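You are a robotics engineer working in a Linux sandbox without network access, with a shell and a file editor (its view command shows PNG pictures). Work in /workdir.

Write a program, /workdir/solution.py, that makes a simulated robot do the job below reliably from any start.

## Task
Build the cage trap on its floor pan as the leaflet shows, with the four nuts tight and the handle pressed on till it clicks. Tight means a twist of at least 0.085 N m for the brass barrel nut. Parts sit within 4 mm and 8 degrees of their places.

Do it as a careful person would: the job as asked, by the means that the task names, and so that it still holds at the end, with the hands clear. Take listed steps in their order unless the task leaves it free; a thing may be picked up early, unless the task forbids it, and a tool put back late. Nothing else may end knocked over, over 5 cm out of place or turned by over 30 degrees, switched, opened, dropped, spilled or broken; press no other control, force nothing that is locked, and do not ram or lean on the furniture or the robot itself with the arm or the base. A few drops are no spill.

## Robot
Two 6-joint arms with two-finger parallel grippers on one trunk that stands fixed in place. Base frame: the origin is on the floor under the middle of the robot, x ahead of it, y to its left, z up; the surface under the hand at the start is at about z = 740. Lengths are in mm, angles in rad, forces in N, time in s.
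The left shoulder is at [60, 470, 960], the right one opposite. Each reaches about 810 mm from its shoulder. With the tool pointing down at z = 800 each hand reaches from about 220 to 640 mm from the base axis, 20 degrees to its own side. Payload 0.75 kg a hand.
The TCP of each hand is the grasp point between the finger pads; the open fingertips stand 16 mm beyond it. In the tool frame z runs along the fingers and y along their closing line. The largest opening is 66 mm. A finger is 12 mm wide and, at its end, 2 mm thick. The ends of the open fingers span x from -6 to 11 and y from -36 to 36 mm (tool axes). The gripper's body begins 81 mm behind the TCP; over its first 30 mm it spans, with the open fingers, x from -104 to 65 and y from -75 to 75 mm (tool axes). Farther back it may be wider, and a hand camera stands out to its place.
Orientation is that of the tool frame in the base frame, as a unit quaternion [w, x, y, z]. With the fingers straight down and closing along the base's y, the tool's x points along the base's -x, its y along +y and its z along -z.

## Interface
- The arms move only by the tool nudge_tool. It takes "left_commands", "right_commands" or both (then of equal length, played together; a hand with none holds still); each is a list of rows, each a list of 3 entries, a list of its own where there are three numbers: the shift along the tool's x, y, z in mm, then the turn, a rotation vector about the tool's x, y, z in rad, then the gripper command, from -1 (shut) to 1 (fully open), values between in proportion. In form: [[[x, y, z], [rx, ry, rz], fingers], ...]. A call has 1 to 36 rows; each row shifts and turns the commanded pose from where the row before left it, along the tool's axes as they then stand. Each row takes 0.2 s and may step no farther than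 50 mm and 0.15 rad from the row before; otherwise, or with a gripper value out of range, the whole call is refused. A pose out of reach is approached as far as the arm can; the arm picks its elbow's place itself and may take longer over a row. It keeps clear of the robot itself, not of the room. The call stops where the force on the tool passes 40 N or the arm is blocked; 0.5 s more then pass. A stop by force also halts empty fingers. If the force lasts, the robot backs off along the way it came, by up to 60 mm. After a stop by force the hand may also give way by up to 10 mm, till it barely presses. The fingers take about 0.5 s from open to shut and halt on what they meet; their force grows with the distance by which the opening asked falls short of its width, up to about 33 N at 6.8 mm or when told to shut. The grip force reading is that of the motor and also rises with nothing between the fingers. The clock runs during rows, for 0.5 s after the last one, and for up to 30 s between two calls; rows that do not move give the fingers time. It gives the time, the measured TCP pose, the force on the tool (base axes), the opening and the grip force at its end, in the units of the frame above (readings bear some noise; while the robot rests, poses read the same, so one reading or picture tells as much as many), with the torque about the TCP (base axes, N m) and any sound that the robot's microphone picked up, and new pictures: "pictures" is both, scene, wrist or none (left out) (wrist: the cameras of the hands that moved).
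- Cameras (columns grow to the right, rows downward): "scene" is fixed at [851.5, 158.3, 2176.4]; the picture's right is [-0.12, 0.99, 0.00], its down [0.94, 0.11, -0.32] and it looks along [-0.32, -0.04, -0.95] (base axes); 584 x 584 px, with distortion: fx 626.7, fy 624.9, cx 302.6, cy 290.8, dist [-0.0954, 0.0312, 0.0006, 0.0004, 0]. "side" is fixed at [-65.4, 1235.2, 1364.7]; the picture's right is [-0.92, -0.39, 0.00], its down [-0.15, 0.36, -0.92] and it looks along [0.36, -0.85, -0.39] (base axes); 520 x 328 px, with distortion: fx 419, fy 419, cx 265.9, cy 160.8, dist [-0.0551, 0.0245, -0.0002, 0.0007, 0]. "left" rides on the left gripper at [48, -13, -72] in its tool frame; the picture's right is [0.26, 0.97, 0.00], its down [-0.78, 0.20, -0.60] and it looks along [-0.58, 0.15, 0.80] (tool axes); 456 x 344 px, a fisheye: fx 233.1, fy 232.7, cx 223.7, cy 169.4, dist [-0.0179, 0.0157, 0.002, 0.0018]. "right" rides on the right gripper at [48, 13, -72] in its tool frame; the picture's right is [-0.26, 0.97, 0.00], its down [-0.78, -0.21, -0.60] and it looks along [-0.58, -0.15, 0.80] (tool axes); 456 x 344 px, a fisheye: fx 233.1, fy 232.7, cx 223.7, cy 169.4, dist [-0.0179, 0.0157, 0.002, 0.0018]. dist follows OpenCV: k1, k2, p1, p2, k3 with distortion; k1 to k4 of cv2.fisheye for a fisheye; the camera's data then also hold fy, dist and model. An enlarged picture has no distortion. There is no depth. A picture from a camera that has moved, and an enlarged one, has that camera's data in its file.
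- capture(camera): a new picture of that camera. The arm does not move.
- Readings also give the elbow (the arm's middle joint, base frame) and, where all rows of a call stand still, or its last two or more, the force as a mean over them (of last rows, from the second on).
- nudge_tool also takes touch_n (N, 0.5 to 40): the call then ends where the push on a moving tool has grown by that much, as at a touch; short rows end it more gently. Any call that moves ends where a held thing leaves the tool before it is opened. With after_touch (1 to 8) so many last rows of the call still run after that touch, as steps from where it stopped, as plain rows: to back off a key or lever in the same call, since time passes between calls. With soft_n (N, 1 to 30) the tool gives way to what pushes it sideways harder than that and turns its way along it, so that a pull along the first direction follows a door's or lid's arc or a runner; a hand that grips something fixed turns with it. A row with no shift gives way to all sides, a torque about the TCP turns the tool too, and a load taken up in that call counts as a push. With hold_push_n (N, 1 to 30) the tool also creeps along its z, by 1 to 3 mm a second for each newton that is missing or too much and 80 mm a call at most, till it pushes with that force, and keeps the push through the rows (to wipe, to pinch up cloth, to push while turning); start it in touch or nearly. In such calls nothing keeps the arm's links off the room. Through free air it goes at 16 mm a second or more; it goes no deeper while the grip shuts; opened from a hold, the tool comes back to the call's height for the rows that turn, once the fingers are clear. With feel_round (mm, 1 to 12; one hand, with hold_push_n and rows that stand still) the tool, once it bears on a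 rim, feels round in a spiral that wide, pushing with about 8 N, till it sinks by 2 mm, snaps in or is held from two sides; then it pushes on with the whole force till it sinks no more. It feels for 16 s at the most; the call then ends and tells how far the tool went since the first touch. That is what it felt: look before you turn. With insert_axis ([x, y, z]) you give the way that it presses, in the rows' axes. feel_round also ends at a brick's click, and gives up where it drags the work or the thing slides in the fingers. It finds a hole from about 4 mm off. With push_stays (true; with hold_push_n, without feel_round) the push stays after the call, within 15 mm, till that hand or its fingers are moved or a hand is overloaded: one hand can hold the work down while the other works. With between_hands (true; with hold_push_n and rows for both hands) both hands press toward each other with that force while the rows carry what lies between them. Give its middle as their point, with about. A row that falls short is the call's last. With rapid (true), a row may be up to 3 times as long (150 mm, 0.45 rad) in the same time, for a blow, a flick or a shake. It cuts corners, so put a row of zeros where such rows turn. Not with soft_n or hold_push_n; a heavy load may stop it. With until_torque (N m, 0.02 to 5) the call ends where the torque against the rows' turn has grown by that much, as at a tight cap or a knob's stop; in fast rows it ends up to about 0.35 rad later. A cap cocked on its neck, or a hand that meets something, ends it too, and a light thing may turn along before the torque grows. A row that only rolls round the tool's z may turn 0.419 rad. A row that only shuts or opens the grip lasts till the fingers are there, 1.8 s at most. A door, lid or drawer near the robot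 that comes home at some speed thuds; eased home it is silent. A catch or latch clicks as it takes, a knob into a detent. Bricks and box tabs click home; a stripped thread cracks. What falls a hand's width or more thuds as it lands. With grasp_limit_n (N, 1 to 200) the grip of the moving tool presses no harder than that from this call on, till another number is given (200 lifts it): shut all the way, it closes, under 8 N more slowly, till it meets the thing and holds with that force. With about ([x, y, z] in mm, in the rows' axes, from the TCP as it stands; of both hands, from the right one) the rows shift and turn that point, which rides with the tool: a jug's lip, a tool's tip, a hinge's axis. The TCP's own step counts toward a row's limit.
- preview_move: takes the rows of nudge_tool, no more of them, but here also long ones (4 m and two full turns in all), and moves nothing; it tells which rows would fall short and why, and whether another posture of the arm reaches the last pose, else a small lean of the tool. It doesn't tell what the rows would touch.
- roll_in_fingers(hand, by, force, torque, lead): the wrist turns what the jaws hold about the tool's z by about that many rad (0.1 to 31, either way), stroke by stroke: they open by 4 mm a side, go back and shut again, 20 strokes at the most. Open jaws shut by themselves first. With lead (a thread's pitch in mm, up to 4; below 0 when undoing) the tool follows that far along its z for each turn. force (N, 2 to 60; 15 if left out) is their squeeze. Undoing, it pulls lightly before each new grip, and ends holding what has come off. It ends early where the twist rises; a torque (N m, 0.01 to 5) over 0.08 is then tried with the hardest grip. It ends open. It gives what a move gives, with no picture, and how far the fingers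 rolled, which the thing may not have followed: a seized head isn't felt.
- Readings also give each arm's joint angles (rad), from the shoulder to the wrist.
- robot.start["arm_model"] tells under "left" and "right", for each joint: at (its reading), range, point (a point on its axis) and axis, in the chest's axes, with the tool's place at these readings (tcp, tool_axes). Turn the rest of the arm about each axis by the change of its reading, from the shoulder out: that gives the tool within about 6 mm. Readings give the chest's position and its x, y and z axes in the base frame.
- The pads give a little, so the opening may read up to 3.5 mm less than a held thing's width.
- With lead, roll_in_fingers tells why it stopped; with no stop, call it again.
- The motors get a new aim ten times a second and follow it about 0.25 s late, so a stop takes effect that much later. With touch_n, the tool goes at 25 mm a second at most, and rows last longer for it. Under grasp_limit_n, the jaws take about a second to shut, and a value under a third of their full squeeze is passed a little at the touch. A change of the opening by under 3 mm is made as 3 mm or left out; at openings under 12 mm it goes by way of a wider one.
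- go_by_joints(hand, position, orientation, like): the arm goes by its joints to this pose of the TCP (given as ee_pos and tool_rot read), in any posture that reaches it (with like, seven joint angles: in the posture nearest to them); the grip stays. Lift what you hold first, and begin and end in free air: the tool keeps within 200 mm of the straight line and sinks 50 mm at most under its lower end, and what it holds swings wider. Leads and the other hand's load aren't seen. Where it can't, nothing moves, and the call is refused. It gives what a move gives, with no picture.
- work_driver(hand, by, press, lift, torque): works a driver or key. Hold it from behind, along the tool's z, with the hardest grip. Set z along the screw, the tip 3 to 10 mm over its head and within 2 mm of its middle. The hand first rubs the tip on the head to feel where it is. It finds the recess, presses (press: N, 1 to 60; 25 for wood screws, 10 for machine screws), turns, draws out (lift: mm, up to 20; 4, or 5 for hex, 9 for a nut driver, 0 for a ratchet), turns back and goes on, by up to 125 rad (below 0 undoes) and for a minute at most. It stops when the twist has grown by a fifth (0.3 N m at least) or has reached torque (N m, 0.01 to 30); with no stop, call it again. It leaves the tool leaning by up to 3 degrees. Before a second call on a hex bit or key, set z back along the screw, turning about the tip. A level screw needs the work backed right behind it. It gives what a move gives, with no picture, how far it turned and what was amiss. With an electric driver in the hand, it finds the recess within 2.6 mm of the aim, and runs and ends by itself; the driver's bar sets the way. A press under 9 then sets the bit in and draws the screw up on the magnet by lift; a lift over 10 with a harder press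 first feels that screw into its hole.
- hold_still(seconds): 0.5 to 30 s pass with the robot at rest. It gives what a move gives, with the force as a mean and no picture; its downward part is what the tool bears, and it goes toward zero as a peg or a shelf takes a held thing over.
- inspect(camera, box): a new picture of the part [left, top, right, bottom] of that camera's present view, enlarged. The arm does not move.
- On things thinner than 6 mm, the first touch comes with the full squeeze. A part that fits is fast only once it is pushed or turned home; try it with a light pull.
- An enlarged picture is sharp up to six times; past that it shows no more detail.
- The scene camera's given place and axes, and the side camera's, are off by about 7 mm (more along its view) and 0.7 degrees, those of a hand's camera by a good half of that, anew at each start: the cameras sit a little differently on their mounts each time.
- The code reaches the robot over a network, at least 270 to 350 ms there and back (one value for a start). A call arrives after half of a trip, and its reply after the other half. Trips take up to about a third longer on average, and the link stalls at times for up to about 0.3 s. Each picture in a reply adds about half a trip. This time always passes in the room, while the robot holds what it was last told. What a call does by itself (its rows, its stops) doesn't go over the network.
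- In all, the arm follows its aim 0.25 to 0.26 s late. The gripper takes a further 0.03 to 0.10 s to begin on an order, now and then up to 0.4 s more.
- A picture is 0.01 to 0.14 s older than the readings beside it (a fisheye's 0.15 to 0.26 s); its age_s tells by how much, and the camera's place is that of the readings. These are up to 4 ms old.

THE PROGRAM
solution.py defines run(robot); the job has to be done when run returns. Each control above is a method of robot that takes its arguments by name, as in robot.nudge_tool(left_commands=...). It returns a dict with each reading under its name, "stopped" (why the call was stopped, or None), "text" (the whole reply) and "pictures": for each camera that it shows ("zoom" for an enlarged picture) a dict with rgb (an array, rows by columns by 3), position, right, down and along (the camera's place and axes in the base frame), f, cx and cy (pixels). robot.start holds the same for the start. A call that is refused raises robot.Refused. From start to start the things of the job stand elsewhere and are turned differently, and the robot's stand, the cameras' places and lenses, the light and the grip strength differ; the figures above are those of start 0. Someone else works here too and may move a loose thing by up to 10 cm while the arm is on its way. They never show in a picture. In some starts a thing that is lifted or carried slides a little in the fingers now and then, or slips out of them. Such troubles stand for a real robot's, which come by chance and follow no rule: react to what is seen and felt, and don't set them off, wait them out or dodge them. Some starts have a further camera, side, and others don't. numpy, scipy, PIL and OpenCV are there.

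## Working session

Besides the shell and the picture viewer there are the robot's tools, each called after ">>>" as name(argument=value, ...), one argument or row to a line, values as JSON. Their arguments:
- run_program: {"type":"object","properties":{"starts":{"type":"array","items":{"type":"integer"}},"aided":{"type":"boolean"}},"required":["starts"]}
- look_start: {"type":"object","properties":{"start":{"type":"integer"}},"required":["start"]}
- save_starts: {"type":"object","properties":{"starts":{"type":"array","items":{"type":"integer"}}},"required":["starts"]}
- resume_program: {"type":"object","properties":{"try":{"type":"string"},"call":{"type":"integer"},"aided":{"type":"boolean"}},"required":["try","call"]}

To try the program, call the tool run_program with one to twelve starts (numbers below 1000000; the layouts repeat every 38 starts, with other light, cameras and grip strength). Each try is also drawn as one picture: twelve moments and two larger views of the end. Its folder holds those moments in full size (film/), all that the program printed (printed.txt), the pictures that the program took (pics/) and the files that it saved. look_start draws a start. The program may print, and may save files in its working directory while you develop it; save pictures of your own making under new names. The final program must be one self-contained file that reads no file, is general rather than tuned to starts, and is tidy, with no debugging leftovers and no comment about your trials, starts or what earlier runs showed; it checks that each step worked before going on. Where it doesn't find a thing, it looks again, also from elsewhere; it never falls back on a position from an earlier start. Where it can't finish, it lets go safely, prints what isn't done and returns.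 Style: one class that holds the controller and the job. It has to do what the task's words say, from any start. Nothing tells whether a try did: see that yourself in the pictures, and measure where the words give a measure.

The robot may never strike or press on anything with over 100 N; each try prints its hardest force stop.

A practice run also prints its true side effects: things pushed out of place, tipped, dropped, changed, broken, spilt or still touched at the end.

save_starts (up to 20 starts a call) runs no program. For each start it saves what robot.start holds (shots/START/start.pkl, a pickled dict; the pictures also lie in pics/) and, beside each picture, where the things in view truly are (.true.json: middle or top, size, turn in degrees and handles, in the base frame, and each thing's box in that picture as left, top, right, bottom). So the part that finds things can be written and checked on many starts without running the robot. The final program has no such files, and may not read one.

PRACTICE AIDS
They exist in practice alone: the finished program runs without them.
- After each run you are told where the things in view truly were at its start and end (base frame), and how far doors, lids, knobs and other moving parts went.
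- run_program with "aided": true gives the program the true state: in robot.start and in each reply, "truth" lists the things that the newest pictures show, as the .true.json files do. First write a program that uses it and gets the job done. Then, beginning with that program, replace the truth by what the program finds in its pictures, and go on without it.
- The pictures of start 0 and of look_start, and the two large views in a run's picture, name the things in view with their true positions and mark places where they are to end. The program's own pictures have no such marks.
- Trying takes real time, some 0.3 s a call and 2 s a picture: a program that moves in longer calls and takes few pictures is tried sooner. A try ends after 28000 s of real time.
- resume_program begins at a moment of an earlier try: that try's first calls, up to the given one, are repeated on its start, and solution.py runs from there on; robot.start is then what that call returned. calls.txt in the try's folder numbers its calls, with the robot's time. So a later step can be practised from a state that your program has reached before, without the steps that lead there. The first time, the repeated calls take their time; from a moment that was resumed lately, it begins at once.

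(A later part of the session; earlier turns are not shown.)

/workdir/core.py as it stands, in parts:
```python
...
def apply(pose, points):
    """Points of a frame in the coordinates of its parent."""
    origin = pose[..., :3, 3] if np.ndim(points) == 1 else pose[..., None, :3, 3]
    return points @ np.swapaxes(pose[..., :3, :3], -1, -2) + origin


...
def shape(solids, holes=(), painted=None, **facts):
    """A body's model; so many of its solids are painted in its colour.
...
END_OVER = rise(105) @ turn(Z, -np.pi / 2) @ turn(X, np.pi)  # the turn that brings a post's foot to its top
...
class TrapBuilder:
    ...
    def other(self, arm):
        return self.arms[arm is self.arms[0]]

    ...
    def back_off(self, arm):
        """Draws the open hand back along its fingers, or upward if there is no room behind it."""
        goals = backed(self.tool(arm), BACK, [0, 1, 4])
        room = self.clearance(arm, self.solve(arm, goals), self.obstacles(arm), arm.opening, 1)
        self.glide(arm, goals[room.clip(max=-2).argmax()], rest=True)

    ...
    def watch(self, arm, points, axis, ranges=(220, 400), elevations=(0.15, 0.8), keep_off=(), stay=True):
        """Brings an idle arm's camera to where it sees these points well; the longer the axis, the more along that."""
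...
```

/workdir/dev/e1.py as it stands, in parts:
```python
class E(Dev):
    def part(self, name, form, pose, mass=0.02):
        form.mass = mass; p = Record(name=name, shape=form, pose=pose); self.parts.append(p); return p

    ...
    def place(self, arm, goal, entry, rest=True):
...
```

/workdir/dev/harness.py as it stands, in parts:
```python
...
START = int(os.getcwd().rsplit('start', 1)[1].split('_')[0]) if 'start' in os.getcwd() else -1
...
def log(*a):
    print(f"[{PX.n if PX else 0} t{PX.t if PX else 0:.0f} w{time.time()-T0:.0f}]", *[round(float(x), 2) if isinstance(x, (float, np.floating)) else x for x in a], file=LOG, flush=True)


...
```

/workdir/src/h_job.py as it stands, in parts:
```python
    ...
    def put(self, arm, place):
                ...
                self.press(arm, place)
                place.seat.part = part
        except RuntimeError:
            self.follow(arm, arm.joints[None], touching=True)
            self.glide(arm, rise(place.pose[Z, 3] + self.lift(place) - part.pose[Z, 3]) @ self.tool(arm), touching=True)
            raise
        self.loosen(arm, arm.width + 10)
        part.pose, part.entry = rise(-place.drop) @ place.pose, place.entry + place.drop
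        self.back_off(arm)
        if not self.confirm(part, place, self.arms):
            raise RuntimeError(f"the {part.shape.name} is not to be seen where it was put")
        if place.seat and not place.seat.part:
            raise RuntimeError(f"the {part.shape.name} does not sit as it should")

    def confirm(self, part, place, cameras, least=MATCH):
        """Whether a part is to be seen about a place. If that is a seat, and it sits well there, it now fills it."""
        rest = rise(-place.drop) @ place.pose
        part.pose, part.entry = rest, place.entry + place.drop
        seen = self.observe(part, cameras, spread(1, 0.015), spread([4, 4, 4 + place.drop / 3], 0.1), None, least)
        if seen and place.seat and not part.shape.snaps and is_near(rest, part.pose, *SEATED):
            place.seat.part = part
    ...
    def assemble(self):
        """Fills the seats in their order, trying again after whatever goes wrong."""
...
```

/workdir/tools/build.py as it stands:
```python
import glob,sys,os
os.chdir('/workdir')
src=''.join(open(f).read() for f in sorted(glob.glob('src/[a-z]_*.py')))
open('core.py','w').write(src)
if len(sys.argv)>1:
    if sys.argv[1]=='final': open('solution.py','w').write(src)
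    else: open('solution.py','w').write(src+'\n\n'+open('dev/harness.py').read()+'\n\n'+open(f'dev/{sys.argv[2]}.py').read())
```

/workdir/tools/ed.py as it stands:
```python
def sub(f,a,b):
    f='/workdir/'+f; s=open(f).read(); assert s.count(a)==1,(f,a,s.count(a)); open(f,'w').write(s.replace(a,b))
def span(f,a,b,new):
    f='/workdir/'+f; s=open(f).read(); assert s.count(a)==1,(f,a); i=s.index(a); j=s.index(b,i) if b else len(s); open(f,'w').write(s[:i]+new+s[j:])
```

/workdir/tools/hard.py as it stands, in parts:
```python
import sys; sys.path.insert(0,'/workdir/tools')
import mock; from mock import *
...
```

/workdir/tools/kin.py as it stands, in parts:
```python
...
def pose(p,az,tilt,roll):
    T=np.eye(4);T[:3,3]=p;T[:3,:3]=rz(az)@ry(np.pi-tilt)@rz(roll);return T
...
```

```bash
cd /workdir && cat > /tmp/e.py <<'EOF'
import sys; sys.path.insert(0,'/workdir/tools')
from ed import *
sub('src/h_job.py','''        self.back_off(arm)
        if not self.confirm(part, place, self.arms):
''','''        self.back_off(arm)
        self.verify(part, place, [arm, self.other(arm)])

    def verify(self, part, place, arms):
        """Checks that a part is where it was put; in doubt, one arm after the other looks again from elsewhere."""
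        seen = self.confirm(part, place, self.arms)
        for arm in arms:
            if not seen or place.seat and not place.seat.part:
                self.watch(arm, apply(part.pose, part.shape.paint), part.pose[:3, Y], elevations=(0.4, 1.1), stay=False)
                seen = self.confirm(part, place, self.cameras)
        if not seen:
''')
EOF
python3 /tmp/e.py && cat > dev/drop3.py <<'EOF'
class Job(Dev):
    plot, drops, fooled, blind = None, 0, False, False

    def send(self, arm, commands, jaws=None, **k):
        names = [f.name for f in traceback.extract_stack()[-6:]]
        if self.plot is not None and arm.held and 'traverse' in names:
            n, self.plot = max(min(self.plot, len(commands) - 2), 0), None
            with contextlib.suppress(RuntimeError):
                super().send(arm, commands[:n + 2], ([0] * n + [arm.width + 8] * 2)[:len(commands)])
            super().send(arm, arm.command[None], 0)
            log('DROP at', apply(arm.held.pose, arm.held.shape.middle))
            raise RuntimeError('dropped')
        super().send(arm, commands, jaws, **k)

    def bevels(self, arm, part, pose):
        n = PX.n; r = super().bevels(arm, part, pose)
        if PX.n > n: log('BEVEL', arm.name, 'top' if pose is part.pose else 'foot', r, 'match', self.lastfit.match, 'faith', part.faith)
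        return r

    def examine(self, part):
        if self.blind or part.faith: return
        super().examine(part); log('EXAMINED faith', part.faith, part.pose[:3, 3], part.pose[:3, 2])
        if START % 4 == 0 and part.faith:
            part.pose, part.faith, self.blind = part.pose @ END_OVER, 0, True; log('BELIEF FLIPPED')

    def confirm(self, part, place, *a):
        r = super().confirm(part, place, *a)
        if place.seat and place.seat.part and not self.fooled:
            place.seat.part, self.fooled = None, True; log('FOOLED')
        return r

    def is_cut_off(self, part): return False

    def advance(self, seat):
        if seat.failures > 7 or time.time() - T0 > 1400: raise ValueError('limit')
        if not seat.moves and not seat.failures:
            if time.time() - T0 > 950: raise ValueError('time')
            self.plot, self.blind = 1 + (START + self.drops) % 5, False; self.drops += 1
        super().advance(seat)


def run(robot):
    b = Job(robot)
    b.seats = [s for s in b.seats if 'post' in s.shape.name][::-1 if START % 2 else 1]
    try:
        b.assemble()
    except Exception:
        log(traceback.format_exc()); print(traceback.format_exc()[-60:])
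    log('END')
EOF
python3 tools/build.py dev drop3 && awk 'length>120' core.py; cp -r src bak/src_2145; cd tools && OMP_NUM_THREADS=1 timeout -s INT 100 python3 mock.py 0 2>&1 | tail -1 | cut -c1-80
```

```text
0 (0, 0) OK sim 927 calls 413 pics 156 cpu 20 plan 12 route 4  |trea L |cup L |g
```

>>> run_program(
  starts=[152,153,158,159,161,184],
  aided=true,
)

```text
start 152: the program ran to its end; ended at 611 s after 268 calls; force stops 0; side effects: none; picture: runs/035_start152/film.png
truly, at the start (base frame, mm): yellow treadle middle [325.0, 182.0, 778.0], turned -90.0 degrees; orange bait cup middle [330.0, 31.0, 771.0], turned 30.0 degrees; grooved corner post middle [388.0, -143.0, 810.0], turned -90.0 degrees; grooved corner post middle [388.0, -205.0, 810.0], turned -90.0 degrees; grooved corner post middle [388.0, -267.0, 810.0], turned -90.0 degrees; grooved corner post middle [388.0, -329.0, 810.0], turned -90.0 degrees; long green side panel middle [555.0, 360.0, 808.0], turned -90.0 degrees; long green side panel middle [490.0, 360.0, 808.0], turned -90.0 degrees; green end panel middle [365.0, 445.0, 808.0], turned 0.0 degrees; low grey bait guard middle [365.0, 375.0, 789.0], turned 0.0 degrees; red drop shutter middle [365.0, 302.0, 825.0], turned 0.0 degrees; trap roof middle [515.0, -240.0, 786.0], turned -90.0 degrees; blue trigger lever middle [599.0, 102.0, 748.0], turned -88.0 degrees; brass barrel nut middle [273.0, -188.0, 766.0], turned 21.0 degrees; brass barrel nut middle [330.0, -280.0, 766.0], turned 32.0 degrees; brass barrel nut middle [424.0, -306.0, 766.0], turned -177.0 degrees
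truly, at the end (base frame, mm): yellow treadle middle [325.0, 182.0, 778.0], turned -90.0 degrees; orange bait cup middle [330.0, 31.0, 771.0], turned 30.0 degrees; grooved corner post middle [519.0, 166.0, 813.0], turned 179.0 degrees; grooved corner post middle [520.0, -48.0, 813.0], turned 90.0 degrees; grooved corner post middle [388.0, -267.0, 810.0], turned -90.0 degrees; grooved corner post middle [435.0, -282.0, 810.0], turned -62.0 degrees; long green side panel middle [555.0, 360.0, 808.0], turned -90.0 degrees; long green side panel middle [490.0, 360.0, 808.0], turned -90.0 degrees; green end panel middle [365.0, 445.0, 808.0], turned 0.0 degrees; low grey bait guard middle [365.0, 375.0, 789.0], turned 0.0 degrees; red drop shutter middle [365.0, 302.0, 825.0], turned 0.0 degrees; trap roof middle [515.0, -240.0, 786.0], turned -90.0 degrees; blue trigger lever middle [599.0, 102.0, 748.0], turned -88.0 degrees; brass barrel nut middle [273.0, -188.0, 766.0], turned 21.0 degrees; brass barrel nut middle [330.0, -280.0, 766.0], turned 32.0 degrees; brass barrel nut middle [424.0, -306.0, 766.0], turned -177.0 degrees
Trying again, since dropped.
Trying again, since the corner post has shifted.
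Trying again, since dropped.
                  ^^^^^^^^^^^^^^^^^^^^^^^^
ValueError: time

start 153: the program ran to its end; ended at 563 s after 268 calls; force stops 0; side effects: none; picture: runs/035_start153/film.png
truly, at the start (base frame, mm): yellow treadle middle [375.0, 232.0, 778.0], turned -90.0 degrees; orange bait cup middle [300.0, 121.0, 760.0], turned -56.0 degrees; grooved corner post middle [438.0, -93.0, 810.0], turned -90.0 degrees; grooved corner post middle [438.0, -155.0, 810.0], turned -90.0 degrees; grooved corner post middle [438.0, -217.0, 810.0], turned -90.0 degrees; grooved corner post middle [438.0, -279.0, 810.0], turned -90.0 degrees; long green side panel middle [605.0, 410.0, 808.0], turned -90.0 degrees; long green side panel middle [540.0, 410.0, 808.0], turned -90.0 degrees; green end panel middle [415.0, 495.0, 808.0], turned 0.0 degrees; low grey bait guard middle [415.0, 425.0, 789.0], turned 0.0 degrees; red drop shutter middle [415.0, 352.0, 825.0], turned 0.0 degrees; trap roof middle [565.0, -190.0, 786.0], turned -90.0 degrees; blue trigger lever middle [638.0, 128.0, 766.0], turned -26.0 degrees; brass barrel nut middle [313.0, -39.0, 748.0], turned 142.0 degrees; brass barrel nut middle [371.0, -194.0, 766.0], turned 165.0 degrees; brass barrel nut middle [475.0, -158.0, 766.0], turned 40.0 degrees
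truly, at the end (base frame, mm): yellow treadle middle [375.0, 232.0, 778.0], turned -90.0 degrees; orange bait cup middle [300.0, 121.0, 760.0], turned -56.0 degrees; grooved corner post middle [472.0, 2.0, 813.0], turned 0.0 degrees; grooved corner post middle [471.0, 216.0, 813.0], turned -90.0 degrees; grooved corner post middle [438.0, -217.0, 810.0], turned -90.0 degrees; grooved corner post middle [438.0, -279.0, 810.0], turned -90.0 degrees; long green side panel middle [605.0, 410.0, 808.0], turned -90.0 degrees; long green side panel middle [540.0, 410.0, 808.0], turned -90.0 degrees; green end panel middle [415.0, 495.0, 808.0], turned 0.0 degrees; low grey bait guard middle [415.0, 425.0, 789.0], turned 0.0 degrees; red drop shutter middle [415.0, 352.0, 825.0], turned 0.0 degrees; trap roof middle [565.0, -190.0, 786.0], turned -90.0 degrees; blue trigger lever middle [638.0, 128.0, 766.0], turned -26.0 degrees; brass barrel nut middle [313.0, -39.0, 748.0], turned 142.0 degrees; brass barrel nut middle [371.0, -194.0, 766.0], turned 165.0 degrees; brass barrel nut middle [475.0, -158.0, 766.0], turned 40.0 degrees
Trying again, since dropped.
Trying again, since dropped.
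                  ^^^^^^^^^^^^^^^^^^^^^^^^
ValueError: time

start 158: the program ran to its end; ended at 577 s after 300 calls; force stops 0; side effects: none; picture: runs/035_start158/film.png
truly, at the start (base frame, mm): yellow treadle middle [375.0, 182.0, 778.0], turned -90.0 degrees; orange bait cup middle [329.0, 26.0, 771.0], turned 85.0 degrees; grooved corner post middle [438.0, -143.0, 810.0], turned -90.0 degrees; grooved corner post middle [438.0, -205.0, 810.0], turned -90.0 degrees; grooved corner post middle [438.0, -267.0, 810.0], turned -90.0 degrees; grooved corner post middle [438.0, -329.0, 810.0], turned -90.0 degrees; long green side panel middle [605.0, 360.0, 808.0], turned -90.0 degrees; long green side panel middle [540.0, 360.0, 808.0], turned -90.0 degrees; green end panel middle [415.0, 445.0, 808.0], turned 0.0 degrees; low grey bait guard middle [415.0, 375.0, 789.0], turned 0.0 degrees; red drop shutter middle [415.0, 302.0, 825.0], turned 0.0 degrees; trap roof middle [565.0, -240.0, 786.0], turned -90.0 degrees; blue trigger lever middle [402.0, 74.0, 766.0], turned 39.0 degrees; brass barrel nut middle [343.0, -143.0, 766.0], turned 48.0 degrees; brass barrel nut middle [359.0, -266.0, 766.0], turned 180.0 degrees; brass barrel nut middle [477.0, -350.0, 766.0], turned 14.0 degrees
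truly, at the end (base frame, mm): yellow treadle middle [375.0, 183.0, 778.0], turned -90.0 degrees; orange bait cup middle [329.0, 26.0, 771.0], turned 85.0 degrees; grooved corner post middle [471.0, 167.0, 813.0], turned -90.0 degrees; grooved corner post middle [438.0, -205.0, 810.0], turned -90.0 degrees; grooved corner post middle [569.0, -47.0, 813.0], turned 89.0 degrees; grooved corner post middle [569.0, 167.0, 813.0], turned -180.0 degrees; long green side panel middle [605.0, 360.0, 808.0], turned -90.0 degrees; long green side panel middle [540.0, 360.0, 808.0], turned -90.0 degrees; green end panel middle [415.0, 445.0, 808.0], turned 0.0 degrees; low grey bait guard middle [415.0, 375.0, 789.0], turned 0.0 degrees; red drop shutter middle [415.0, 302.0, 825.0], turned 0.0 degrees; trap roof middle [565.0, -240.0, 786.0], turned -90.0 degrees; blue trigger lever middle [402.0, 74.0, 766.0], turned 39.0 degrees; brass barrel nut middle [343.0, -143.0, 766.0], turned 48.0 degrees; brass barrel nut middle [359.0, -266.0, 766.0], turned 180.0 degrees; brass barrel nut middle [477.0, -350.0, 766.0], turned 14.0 degrees
Trying again, since dropped.
Trying again, since dropped.
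Trying again, since dropped.
                  ^^^^^^^^^^^^^^^^^^^^^^^^
ValueError: time

start 159: the program ran to its end; ended at 596 s after 310 calls; force stops 0; side effects: none; picture: runs/035_start159/film.png
truly, at the start (base frame, mm): yellow treadle middle [325.0, 132.0, 778.0], turned -90.0 degrees; orange bait cup middle [404.0, -150.0, 771.0], turned 176.0 degrees; grooved corner post middle [388.0, -193.0, 810.0], turned -90.0 degrees; grooved corner post middle [388.0, -255.0, 810.0], turned -90.0 degrees; grooved corner post middle [388.0, -317.0, 810.0], turned -90.0 degrees; grooved corner post middle [388.0, -379.0, 810.0], turned -90.0 degrees; long green side panel middle [555.0, 310.0, 808.0], turned -90.0 degrees; long green side panel middle [490.0, 310.0, 808.0], turned -90.0 degrees; green end panel middle [365.0, 395.0, 808.0], turned 0.0 degrees; low grey bait guard middle [365.0, 325.0, 789.0], turned 0.0 degrees; red drop shutter middle [365.0, 252.0, 825.0], turned 0.0 degrees; trap roof middle [515.0, -290.0, 786.0], turned -90.0 degrees; blue trigger lever middle [288.0, -39.0, 766.0], turned 66.0 degrees; brass barrel nut middle [397.0, -427.0, 766.0], turned -166.0 degrees; brass barrel nut middle [421.0, -329.0, 766.0], turned 170.0 degrees; brass barrel nut middle [349.0, -258.0, 766.0], turned 59.0 degrees
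truly, at the end (base frame, mm): yellow treadle middle [325.0, 133.0, 778.0], turned -90.0 degrees; orange bait cup middle [409.0, -155.0, 771.0], turned 175.0 degrees; grooved corner post middle [339.0, -72.0, 810.0], turned 129.0 degrees; grooved corner post middle [421.0, -97.0, 813.0], turned 0.0 degrees; grooved corner post middle [421.0, 117.0, 813.0], turned -90.0 degrees; grooved corner post middle [520.0, -96.0, 813.0], turned 91.0 degrees; long green side panel middle [555.0, 310.0, 808.0], turned -90.0 degrees; long green side panel middle [490.0, 310.0, 808.0], turned -90.0 degrees; green end panel middle [365.0, 395.0, 808.0], turned 0.0 degrees; low grey bait guard middle [365.0, 325.0, 789.0], turned 0.0 degrees; red drop shutter middle [365.0, 252.0, 825.0], turned 0.0 degrees; trap roof middle [516.0, -290.0, 786.0], turned -90.0 degrees; blue trigger lever middle [288.0, -39.0, 766.0], turned 66.0 degrees; brass barrel nut middle [397.0, -427.0, 766.0], turned -166.0 degrees; brass barrel nut middle [436.0, -319.0, 766.0], turned 91.0 degrees; brass barrel nut middle [349.0, -258.0, 766.0], turned 59.0 degrees
Trying again, since dropped.
Trying again, since dropped.
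Trying again, since dropped.
                  ^^^^^^^^^^^^^^^^^^^^^^^^
ValueError: time

start 161: the program ran to its end; ended at 739 s after 361 calls; force stops 0; side effects: none; picture: runs/035_start161/film.png
truly, at the start (base frame, mm): yellow treadle middle [375.0, 82.0, 778.0], turned -90.0 degrees; orange bait cup middle [382.0, -258.0, 771.0], turned -104.0 degrees; grooved corner post middle [438.0, -243.0, 810.0], turned -90.0 degrees; grooved corner post middle [438.0, -305.0, 810.0], turned -90.0 degrees; grooved corner post middle [438.0, -367.0, 810.0], turned -90.0 degrees; grooved corner post middle [438.0, -429.0, 810.0], turned -90.0 degrees; long green side panel middle [605.0, 260.0, 808.0], turned -90.0 degrees; long green side panel middle [540.0, 260.0, 808.0], turned -90.0 degrees; green end panel middle [415.0, 345.0, 808.0], turned 0.0 degrees; low grey bait guard middle [415.0, 275.0, 789.0], turned 0.0 degrees; red drop shutter middle [415.0, 202.0, 825.0], turned 0.0 degrees; trap roof middle [565.0, -340.0, 786.0], turned -90.0 degrees; blue trigger lever middle [373.0, -17.0, 766.0], turned -20.0 degrees; brass barrel nut middle [321.0, -332.0, 766.0], turned -61.0 degrees; brass barrel nut middle [359.0, -434.0, 766.0], turned 133.0 degrees; brass barrel nut middle [393.0, -391.0, 766.0], turned -68.0 degrees
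truly, at the end (base frame, mm): yellow treadle middle [375.0, 83.0, 778.0], turned -90.0 degrees; orange bait cup middle [382.0, -258.0, 771.0], turned -104.0 degrees; grooved corner post middle [570.0, -147.0, 813.0], turned 90.0 degrees; grooved corner post middle [486.0, -331.0, 780.0], turned -97.0 degrees; grooved corner post middle [471.0, -146.0, 813.0], turned 0.0 degrees; grooved corner post middle [471.0, 67.0, 813.0], turned 1.0 degrees; long green side panel middle [605.0, 260.0, 808.0], turned -90.0 degrees; long green side panel middle [540.0, 260.0, 808.0], turned -90.0 degrees; green end panel middle [415.0, 345.0, 808.0], turned 0.0 degrees; low grey bait guard middle [415.0, 275.0, 789.0], turned 0.0 degrees; red drop shutter middle [415.0, 202.0, 825.0], turned 0.0 degrees; trap roof middle [565.0, -340.0, 786.0], turned -90.0 degrees; blue trigger lever middle [373.0, -17.0, 766.0], turned -20.0 degrees; brass barrel nut middle [321.0, -332.0, 766.0], turned -61.0 degrees; brass barrel nut middle [357.0, -433.0, 766.0], turned 133.0 degrees; brass barrel nut middle [393.0, -391.0, 766.0], turned -68.0 degrees
Trying again, since dropped.
Trying again, since dropped.
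Trying again, since dropped.
                  ^^^^^^^^^^^^^^^^^^^^^^^^
ValueError: time

start 184: the program ran to its end; ended at 582 s after 283 calls; force stops 0; side effects: none; picture: runs/035_start184/film.png
truly, at the start (base frame, mm): yellow treadle middle [375.0, 132.0, 778.0], turned -90.0 degrees; orange bait cup middle [375.0, 35.0, 771.0], turned -90.0 degrees; grooved corner post middle [438.0, -193.0, 810.0], turned -90.0 degrees; grooved corner post middle [438.0, -255.0, 810.0], turned -90.0 degrees; grooved corner post middle [438.0, -317.0, 810.0], turned -90.0 degrees; grooved corner post middle [438.0, -379.0, 810.0], turned -90.0 degrees; long green side panel middle [605.0, 310.0, 808.0], turned -90.0 degrees; long green side panel middle [540.0, 310.0, 808.0], turned -90.0 degrees; green end panel middle [415.0, 395.0, 808.0], turned 0.0 degrees; low grey bait guard middle [415.0, 325.0, 789.0], turned 0.0 degrees; red drop shutter middle [415.0, 252.0, 825.0], turned 0.0 degrees; trap roof middle [565.0, -290.0, 786.0], turned -90.0 degrees; blue trigger lever middle [366.0, -213.0, 766.0], turned -144.0 degrees; brass barrel nut middle [324.0, -34.0, 766.0], turned -36.0 degrees; brass barrel nut middle [367.0, -405.0, 766.0], turned -179.0 degrees; brass barrel nut middle [366.0, -274.0, 766.0], turned 139.0 degrees
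truly, at the end (base frame, mm): yellow treadle middle [375.0, 132.0, 778.0], turned -90.0 degrees; orange bait cup middle [375.0, 35.0, 771.0], turned -90.0 degrees; grooved corner post middle [436.0, -161.0, 810.0], turned -116.0 degrees; grooved corner post middle [569.0, -98.0, 813.0], turned 90.0 degrees; grooved corner post middle [570.0, 117.0, 813.0], turned -180.0 degrees; grooved corner post middle [408.0, -324.0, 810.0], turned -8.0 degrees; long green side panel middle [605.0, 310.0, 808.0], turned -90.0 degrees; long green side panel middle [540.0, 310.0, 808.0], turned -90.0 degrees; green end panel middle [415.0, 395.0, 808.0], turned 0.0 degrees; low grey bait guard middle [415.0, 325.0, 789.0], turned 0.0 degrees; red drop shutter middle [415.0, 252.0, 825.0], turned 0.0 degrees; trap roof middle [566.0, -291.0, 786.0], turned -88.0 degrees; blue trigger lever middle [366.0, -213.0, 766.0], turned -144.0 degrees; brass barrel nut middle [324.0, -34.0, 766.0], turned -36.0 degrees; brass barrel nut middle [367.0, -405.0, 766.0], turned -180.0 degrees; brass barrel nut middle [366.0, -274.0, 766.0], turned 139.0 degrees
Trying again, since dropped.
Trying again, since dropped.
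Trying again, since the corner post has shifted.
                  ^^^^^^^^^^^^^^^^^^^^^^^^
ValueError: time
```

```bash
cd /workdir; grep "BEVEL\|EXAMINED\|FLIPPED\|FOOLED\|DROP\|=====" runs/035_start161/log.txt | head -80
```

```text
[0 t0 w1] ===== corner post [ -52. -110.    3.]
[85 t156 w228] DROP at [ -64.82 -179.32  156.44]
[124 t214 w336] FOOLED
[129 t218 w349] ===== corner post [-52. 110.   3.]
[140 t243 w385] DROP at [ -62.3  -358.21  174.58]
[169 t300 w483] BEVEL right top 0 match 0.75 faith 0
[173 t304 w491] BEVEL right top 0 match 0.74 faith 0
[184 t319 w512] BEVEL right top -1 match 0.7 faith 0
[184 t319 w512] EXAMINED faith 1 [-225.32 -419.76   12.84] [1.   0.04 0.  ]
[217 t375 w620] BEVEL left top -1 match 0.76 faith 1
[218 t375 w622] ===== corner post [  52. -110.    3.]
[228 t392 w653] DROP at [ -29.04 -219.11  112.91]
[324 t670 w1186] BEVEL left top 0 match 0.26 faith 0
[325 t670 w1187] BEVEL right top 0 match 0.39 faith 0
[330 t677 w1197] BEVEL left top 1 match 0.56 faith 0
[331 t677 w1198] BEVEL right top 0 match 0.37 faith 1
[331 t677 w1198] EXAMINED faith 1 [ -63.75 -210.7    -0.14] [-0.01 -0.    1.  ]
```

```bash
cd /workdir; grep -n "faith\|tell_ends\|def examine\|self.examine\|def bevels" src/*.py; sed -n '/def tell_ends/,/def examine/p' src/f_find.py; sed -n '/def examine/,/^    def [a-z_]*(/p' src/f_find.py; cat dev/drop3.py
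```

```text
src/c_motion.py:11:                                  misses=0, faith=SURE) for home in homes]
src/f_find.py:28:        self.tell_ends(part)
src/f_find.py:31:    def tell_ends(self, part):
src/f_find.py:34:            if abs(part.faith) < SURE:
src/f_find.py:35:                part.faith += self.bevels(arm, part, part.pose) - self.bevels(arm, part, part.pose @ END_OVER)
src/f_find.py:36:        if part.faith < 0:
src/f_find.py:37:            part.pose, part.faith = part.pose @ END_OVER, -part.faith
src/f_find.py:39:    def bevels(self, arm, part, pose):
src/f_find.py:55:    def examine(self, part):
src/f_find.py:58:            if not (part.faith or arm.held or self.holder(part)):
src/f_find.py:201:                    missing[0].pose, missing[0].faith = fit.pose, 0 if form.bevelled else SURE
src/h_job.py:400:                self.examine(part)
    def tell_ends(self, part):
        """Looks at the ends of a post that has fallen, and turns its pose end over end if that is the wrong way up."""
        for arm in self.arms:
            if abs(part.faith) < SURE:
                part.faith += self.bevels(arm, part, part.pose) - self.bevels(arm, part, part.pose @ END_OVER)
        if part.faith < 0:
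            part.pose, part.faith = part.pose @ END_OVER, -part.faith

    def bevels(self, arm, part, pose):
        """What a hand's camera shows at the top of a post in this pose: 1 for bevelled lips, -1 for flat, or 0."""
        rim, eye, solids = apply(pose, part.shape.corners[1::2]), self.camera_pose(arm)[:3, 3], self.kit_solids(part)
        sight = eye - rim.mean(0)
        if norm(sight) > 380 or unit(sight) @ pose[:3, Z] < 0.5 or not (view := self.look(arm, rim)):
            return 0
        fit = self.align([view], part.shape, pose, spread(1, 0.02), solids, rim.mean(0))
        points = apply(fit.pose, LIPS.reshape(-1, 3))
        colours = self.colours(view, points)
        seen = colours.any(1) & ~hidden(solids + view.arms, points + 0.5 * fit.pose[:3, Z], eye)
        bevel, flat = colours.reshape(LIPS.shape).mean(2)[:, seen.reshape(LIPS.shape[:3]).all((0, 2))]
        if fit.match < MATCH or len(flat) < 3:
            return 0
        contrast = np.median(norm(bevel - flat, axis=1) / (norm(bevel + flat, axis=1) + 60))
        return int(contrast > 0.04) - int(contrast < 0.016)

    def examine(self, part):
    def examine(self, part):
        """Brings the hands' cameras before the ends of a fallen post, till one of them has told them apart."""
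        for arm in self.arms * 3:
            if not (part.faith or arm.held or self.holder(part)):
                self.watch(arm, apply(part.pose, grid((-5, 11), (-11, 5), (-1, 106))), 20 * part.pose[:3, Z],
                           (200, 340), (0.25, 0.7 + 0.7 * is_upright(part.pose)), stay=False)
                self.observe(part, [arm, self.scene], self.resting_prior(part.pose, 0.3), SHOVE)

    def align_twins(self, views, form, pose, prior, solids):
class Job(Dev):
    plot, drops, fooled, blind = None, 0, False, False

    def send(self, arm, commands, jaws=None, **k):
        names = [f.name for f in traceback.extract_stack()[-6:]]
        if self.plot is not None and arm.held and 'traverse' in names:
            n, self.plot = max(min(self.plot, len(commands) - 2), 0), None
            with contextlib.suppress(RuntimeError):
                super().send(arm, commands[:n + 2], ([0] * n + [arm.width + 8] * 2)[:len(commands)])
            super().send(arm, arm.command[None], 0)
            log('DROP at', apply(arm.held.pose, arm.held.shape.middle))
            raise RuntimeError('dropped')
        super().send(arm, commands, jaws, **k)

    def bevels(self, arm, part, pose):
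        n = PX.n; r = super().bevels(arm, part, pose)
        if PX.n > n: log('BEVEL', arm.name, 'top' if pose is part.pose else 'foot', r, 'match', self.lastfit.match, 'faith', part.faith)
        return r

    def examine(self, part):
        if self.blind or part.faith: return
        super().examine(part); log('EXAMINED faith', part.faith, part.pose[:3, 3], part.pose[:3, 2])
        if START % 4 == 0 and part.faith:
            part.pose, part.faith, self.blind = part.pose @ END_OVER, 0, True; log('BELIEF FLIPPED')

    def confirm(self, part, place, *a):
        r = super().confirm(part, place, *a)
        if place.seat and place.seat.part and not self.fooled:
            place.seat.part, self.fooled = None, True; log('FOOLED')
        return r

    def is_cut_off(self, part): return False

    def advance(self, seat):
        if seat.failures > 7 or time.time() - T0 > 1400: raise ValueError('limit')
        if not seat.moves and not seat.failures:
            if time.time() - T0 > 950: raise ValueError('time')
            self.plot, self.blind = 1 + (START + self.drops) % 5, False; self.drops += 1
        super().advance(seat)


def run(robot):
    b = Job(robot)
    b.seats = [s for s in b.seats if 'post' in s.shape.name][::-1 if START % 2 else 1]
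    try:
        b.assemble()
    except Exception:
        log(traceback.format_exc()); print(traceback.format_exc()[-60:])
    log('END')
```

```bash
cd /workdir; python3 - <<'E'
import sys; sys.path.insert(0,'tools')
p='src/f_find.py'; s=open(p).read()
a='''        """What a hand's camera shows at the top of a post in this pose: 1 for bevelled lips, -1 for flat, or 0."""'''
b='''        """A hand camera's vote on a post's top in this pose: for if bevelled, against if flat; double if facing up."""'''
assert a in s; s=s.replace(a,b)
a='''        return int(contrast > 0.04) - int(contrast < 0.016)'''
b='''        return (int(contrast > 0.04) - int(contrast < 0.016)) * (2 if pose[Z, Z] > 0.7 else 1)'''
assert a in s; s=s.replace(a,b)
open(p,'w').write(s)
E
python3 tools/build.py final; awk 'length>120' solution.py; cmp solution.py core.py; wc -l solution.py
grep -h "BEVEL" runs/035_*/log.txt | awk '{print $5,$6,$7}' | sort | uniq -c
for r in runs/034_*; do echo $r $(tail -1 $r/calls.txt | cut -c1-50) $(stat -c '%y' $r/calls.txt | cut -c12-19) $(ls -tr --full-time $r/pics | sed -n 2p | awk '{print $7}' | cut -c1-8); done
for n in 020 021 022 023 024 025 026 027 028 029; do for r in runs/${n}_*; do echo $r $(tail -1 $r/log.txt 2>/dev/null| cut -c1-40); done; done
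sed -n '/def verify/,/def advance/p' src/h_job.py | head -40; sed -n 385,425p src/h_job.py; grep -rl "minutes left" runs/035* runs/034* 2>/dev/null | head -3
```

```text
2100 solution.py
      4 left foot -1
      5 left foot 1
      3 left top -1
      1 left top 0
      9 left top 1
      1 right foot 1
      2 right top -1
      4 right top 0
      4 right top 1
runs/034_start120 1116 2156.4 s go_by_joints 00:00:00 00:00:00
runs/034_start122 885 1673.0 s go_by_joints 00:00:00 00:00:00
runs/034_start123 1023 2145.2 s go_by_joints 00:00:00 00:00:00
runs/034_start125 1009 2063.4 s go_by_joints 00:00:00 00:00:00
runs/034_start130 1139 2048.1 s go_by_joints 00:00:00 00:00:00
runs/034_start131 908 1844.6 s go_by_joints 00:00:00 00:00:00
runs/034_start139 930 1860.2 s go_by_joints 00:00:00 00:00:00
runs/034_start144 817 1597.6 s go_by_joints 00:00:00 00:00:00
runs/034_start146 1027 1943.7 s go_by_joints 00:00:00 00:00:00
runs/034_start148 891 1754.2 s go_by_joints 00:00:00 00:00:00
runs/020_start0 [1039 t1890 w4536] END
runs/020_start10 [266 t494 w1017] END
runs/020_start13 [491 t857 w1798] END
runs/020_start7 [1025 t1969 w4623] END
runs/021_start14 [301 t569 w1167] END
runs/021_start16 [50 t85 w174] register scene True match
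runs/021_start19 [250 t456 w1010] END
runs/021_start2 [50 t93 w181] register scene True match
runs/021_start39 [50 t87 w174] register scene True match
runs/021_start4 [291 t589 w1140] END
runs/021_start48 [337 t637 w1228] END
runs/021_start5 [246 t470 w989] END
runs/022_start14 [192 t344 w524] END
runs/022_start16 [158 t282 w445] END
runs/022_start52 [181 t335 w502] END
runs/022_start54 [186 t364 w538] END
runs/023_start12 [1091 t2369 w4229] END
runs/023_start13 [985 t2263 w3887] END
runs/023_start14 [877 t1829 w3129] END
runs/023_start19 [815 t1687 w2958] END
runs/024_start20 [445 t1126 w2819] END
runs/024_start21 [894 t1933 w3808] END
runs/024_start22 [823 t1613 w3138] END
runs/024_start23 [501 t1217 w2235] END
runs/025_start20 [331 t450 w864] END
runs/025_start23 [383 t535 w900] END
runs/025_start24 [71 t93 w188] END
runs/025_start25 [70 t88 w184] END
runs/025_start26 [74 t96 w235] END
runs/025_start27 [68 t91 w219] END
runs/025_start28 [77 t85 w201] END
runs/025_start29 [69 t91 w216] END
runs/025_start30 [73 t92 w203] END
runs/025_start31 [73 t90 w218] END
runs/025_start32 [70 t93 w195] END
runs/025_start33 [69 t89 w181] END
runs/026_start20 [1104 t2328 w3812] END
runs/026_start23 [958 t1924 w3403] END
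runs/026_start24 [968 t1978 w3534] END
runs/026_start26 [1026 t2180 w3794] END
runs/027_start10 [962 t1941 w3381] END
runs/027_start2 [1002 t2167 w4048] END
runs/027_start20 [959 t1888 w3239] END
runs/027_start28 [904 t1780 w3337] END
runs/027_start31 [915 t1764 w3085] END
runs/027_start33 [965 t2288 w3920] END
runs/027_start4 [930 t1914 w3245] END
runs/027_start5 [937 t2018 w3585] END
runs/028_start58 [294 t365 w704] END
runs/028_start59 [293 t370 w695] END
runs/028_start60 [241 t403 w834] END
runs/028_start61 [240 t355 w742] END
runs/028_start62 [385 t562 w1106] END
runs/028_start64 [232 t323 w671] END
runs/028_start65 [243 t337 w675] END
runs/028_start67 [320 t410 w802] END
runs/029_start1 [949 t2017 w3962] END cpu 167.98
runs/029_start18 [1032 t2260 w4253] END cpu 206.24
runs/029_start27 [980 t2004 w4070] END cpu 188.4
runs/029_start29 [1011 t2267 w4182] END cpu 724.95
runs/029_start3 [922 t1958 w3691] END cpu 160.94
runs/029_start30 [1281 t1967 w3583] END cpu 720.7
runs/029_start34 [28 t45 w65] END cpu 2.59
runs/029_start35 [919 t1933 w3748] END cpu 154.57
runs/029_start36 [983 t1939 w3849] END cpu 180.12
runs/029_start37 [1061 t2371 w5029] END cpu 170.59
    def verify(self, part, place, arms):
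        """Checks that a part is where it was put; in doubt, one arm after the other looks again from elsewhere."""
        seen = self.confirm(part, place, self.arms)
        for arm in arms:
            if not seen or place.seat and not place.seat.part:
                self.watch(arm, apply(part.pose, part.shape.paint), part.pose[:3, Y], elevations=(0.4, 1.1), stay=False)
                seen = self.confirm(part, place, self.cameras)
        if not seen:
            raise RuntimeError(f"the {part.shape.name} is not to be seen where it was put")
        if place.seat and not place.seat.part:
            raise RuntimeError(f"the {part.shape.name} does not sit as it should")

    def confirm(self, part, place, cameras, least=MATCH):
        """Whether a part is to be seen about a place. If that is a seat, and it sits well there, it now fills it."""
        rest = rise(-place.drop) @ place.pose
        part.pose, part.entry = rest, place.entry + place.drop
        seen = self.observe(part, cameras, spread(1, 0.015), spread([4, 4, 4 + place.drop / 3], 0.1), None, least)
        if seen and place.seat and not part.shape.snaps and is_near(rest, part.pose, *SEATED):
            place.seat.part = part
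        return seen

    @staticmethod
    def is_entered(part, place):
        """Whether a part is already on the rod or in the grooves that lead to a place."""
        offset = between(place.pose, part.pose)
        return (norm(offset[:2]) < 2.5 and offset[Z] < place.entry - 8
                and norm(part.pose[:3, Z] - place.pose[:3, Z]) < 0.04)

    def press(self, arm, place):
        """Pushes the held part straight down, harder and harder, till it clicks."""
        for force in (14, 28, 38, 46, 54):  # friction takes over a third of it
            if not self.clicked:
                posture = self.solve(arm, rise(arm.held.pose[Z, 3] - place.pose[Z, 3]) @ place.pose @ inv(arm.grip))
                torque = gravity_torque(posture, -force / 9.81)
                push = np.clip(5 * (torque - gravity_torque(posture, 0)), -1, 1)
                with contextlib.suppress(RuntimeError):  # a stop by force may come with the click
                    self.send(arm, np.linspace(arm.command, posture - SAG * torque - push * STICTION, 4)[1:])
        if not self.clicked:
            raise RuntimeError(f"the {arm.held.shape.name} has not clicked")

            return move
        for self.daring in DARING:
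            if moves := list(filter(None, (self.plan(part, self.goals(seat), detour) for part in held or spares))):
                return min(moves, key=lambda move: move.cost - 9 * self.is_entered(move.part, seat)
                           + 7 * is_upright(move.part.pose))
            if move := next(filter(None, map(self.plan_aside, held or spares)), None):
                return move
        raise RuntimeError(f"there is no way to bring the {seat.shape.name} to its place")

    def advance(self, seat):
        """Takes the next step toward having a seat's part fast in it."""
        self.prepare()
        if not seat.part:
            self.seek(seat.shape)
            for part in self.spares(seat.shape):
                self.examine(part)
        if self.is_too_far(seat):
            self.draw_board()
        elif not seat.part:
            self.carry(self.next_move(seat))
        else:
            if seat.shape.name == "nut":
                self.tighten(seat)
            seat.done = True

    def recover(self):
        """Takes stock after a failed step: what has left a hand has to be sought anew, and empty hands draw back."""
        for arm in self.arms:
            self.synchronise(arm, self.at_ease(arm))
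            if arm.held and arm.opening < max(arm.width - 6, 0.9):
                lost, arm.held = arm.held, None
                lost.pose, lost.entry = lost.pose if self.holder(lost) else None, 0
            if arm.held:
                with contextlib.suppress(RuntimeError):
                    self.gauge(arm)
            if not arm.held and not arm.jaws:
                self.loosen(arm, arm.opening + 10)
            if not arm.held and self.clearance(arm, arm.joints, self.obstacles(arm), arm.opening)[0] < 8:
                self.back_off(arm)

    def assemble(self):
```

>>> save_starts(
  starts=[0],
)

```text
shots/0: start.pkl, pics/000_scene.true.json, pics/000_right.true.json, pics/000_left.true.json, pics/000_side.true.json
```

```bash
cd /workdir; cd tools && OMP_NUM_THREADS=1 timeout -s INT 25 python3 mock.py 0 2>&1 | tail -5 | cut -c1-200
```

```text
0 (0, 0) OK sim 927 calls 413 pics 156 cpu 19 plan 11 route 4  |trea L |cup L |guar L |post Ldown[handle] Rdown L,  R,  Rdown L,  R |pane L,  L |pane L |roof R |nut L (l5.2/0),  R (r2.0/30),  R (l5.2/
```

```bash
cd /workdir; python3 tools/build.py final; cmp solution.py core.py; cp solution.py bak/solution_036.py; cp -r src bak/src_2212; grep -c "^class " solution.py; grep -n "truth\|open(\|pickle\|log(" solution.py | head; tail -8 solution.py
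```

```text
1
            undone = ", ".join(seat.shape.name for seat in self.seats if not seat.done)
            print(f"Stopped, since {error}. Not done: {undone}.")
        if self.scenery:
            self.withdraw()


def run(robot):
    TrapBuilder(robot).build()
```

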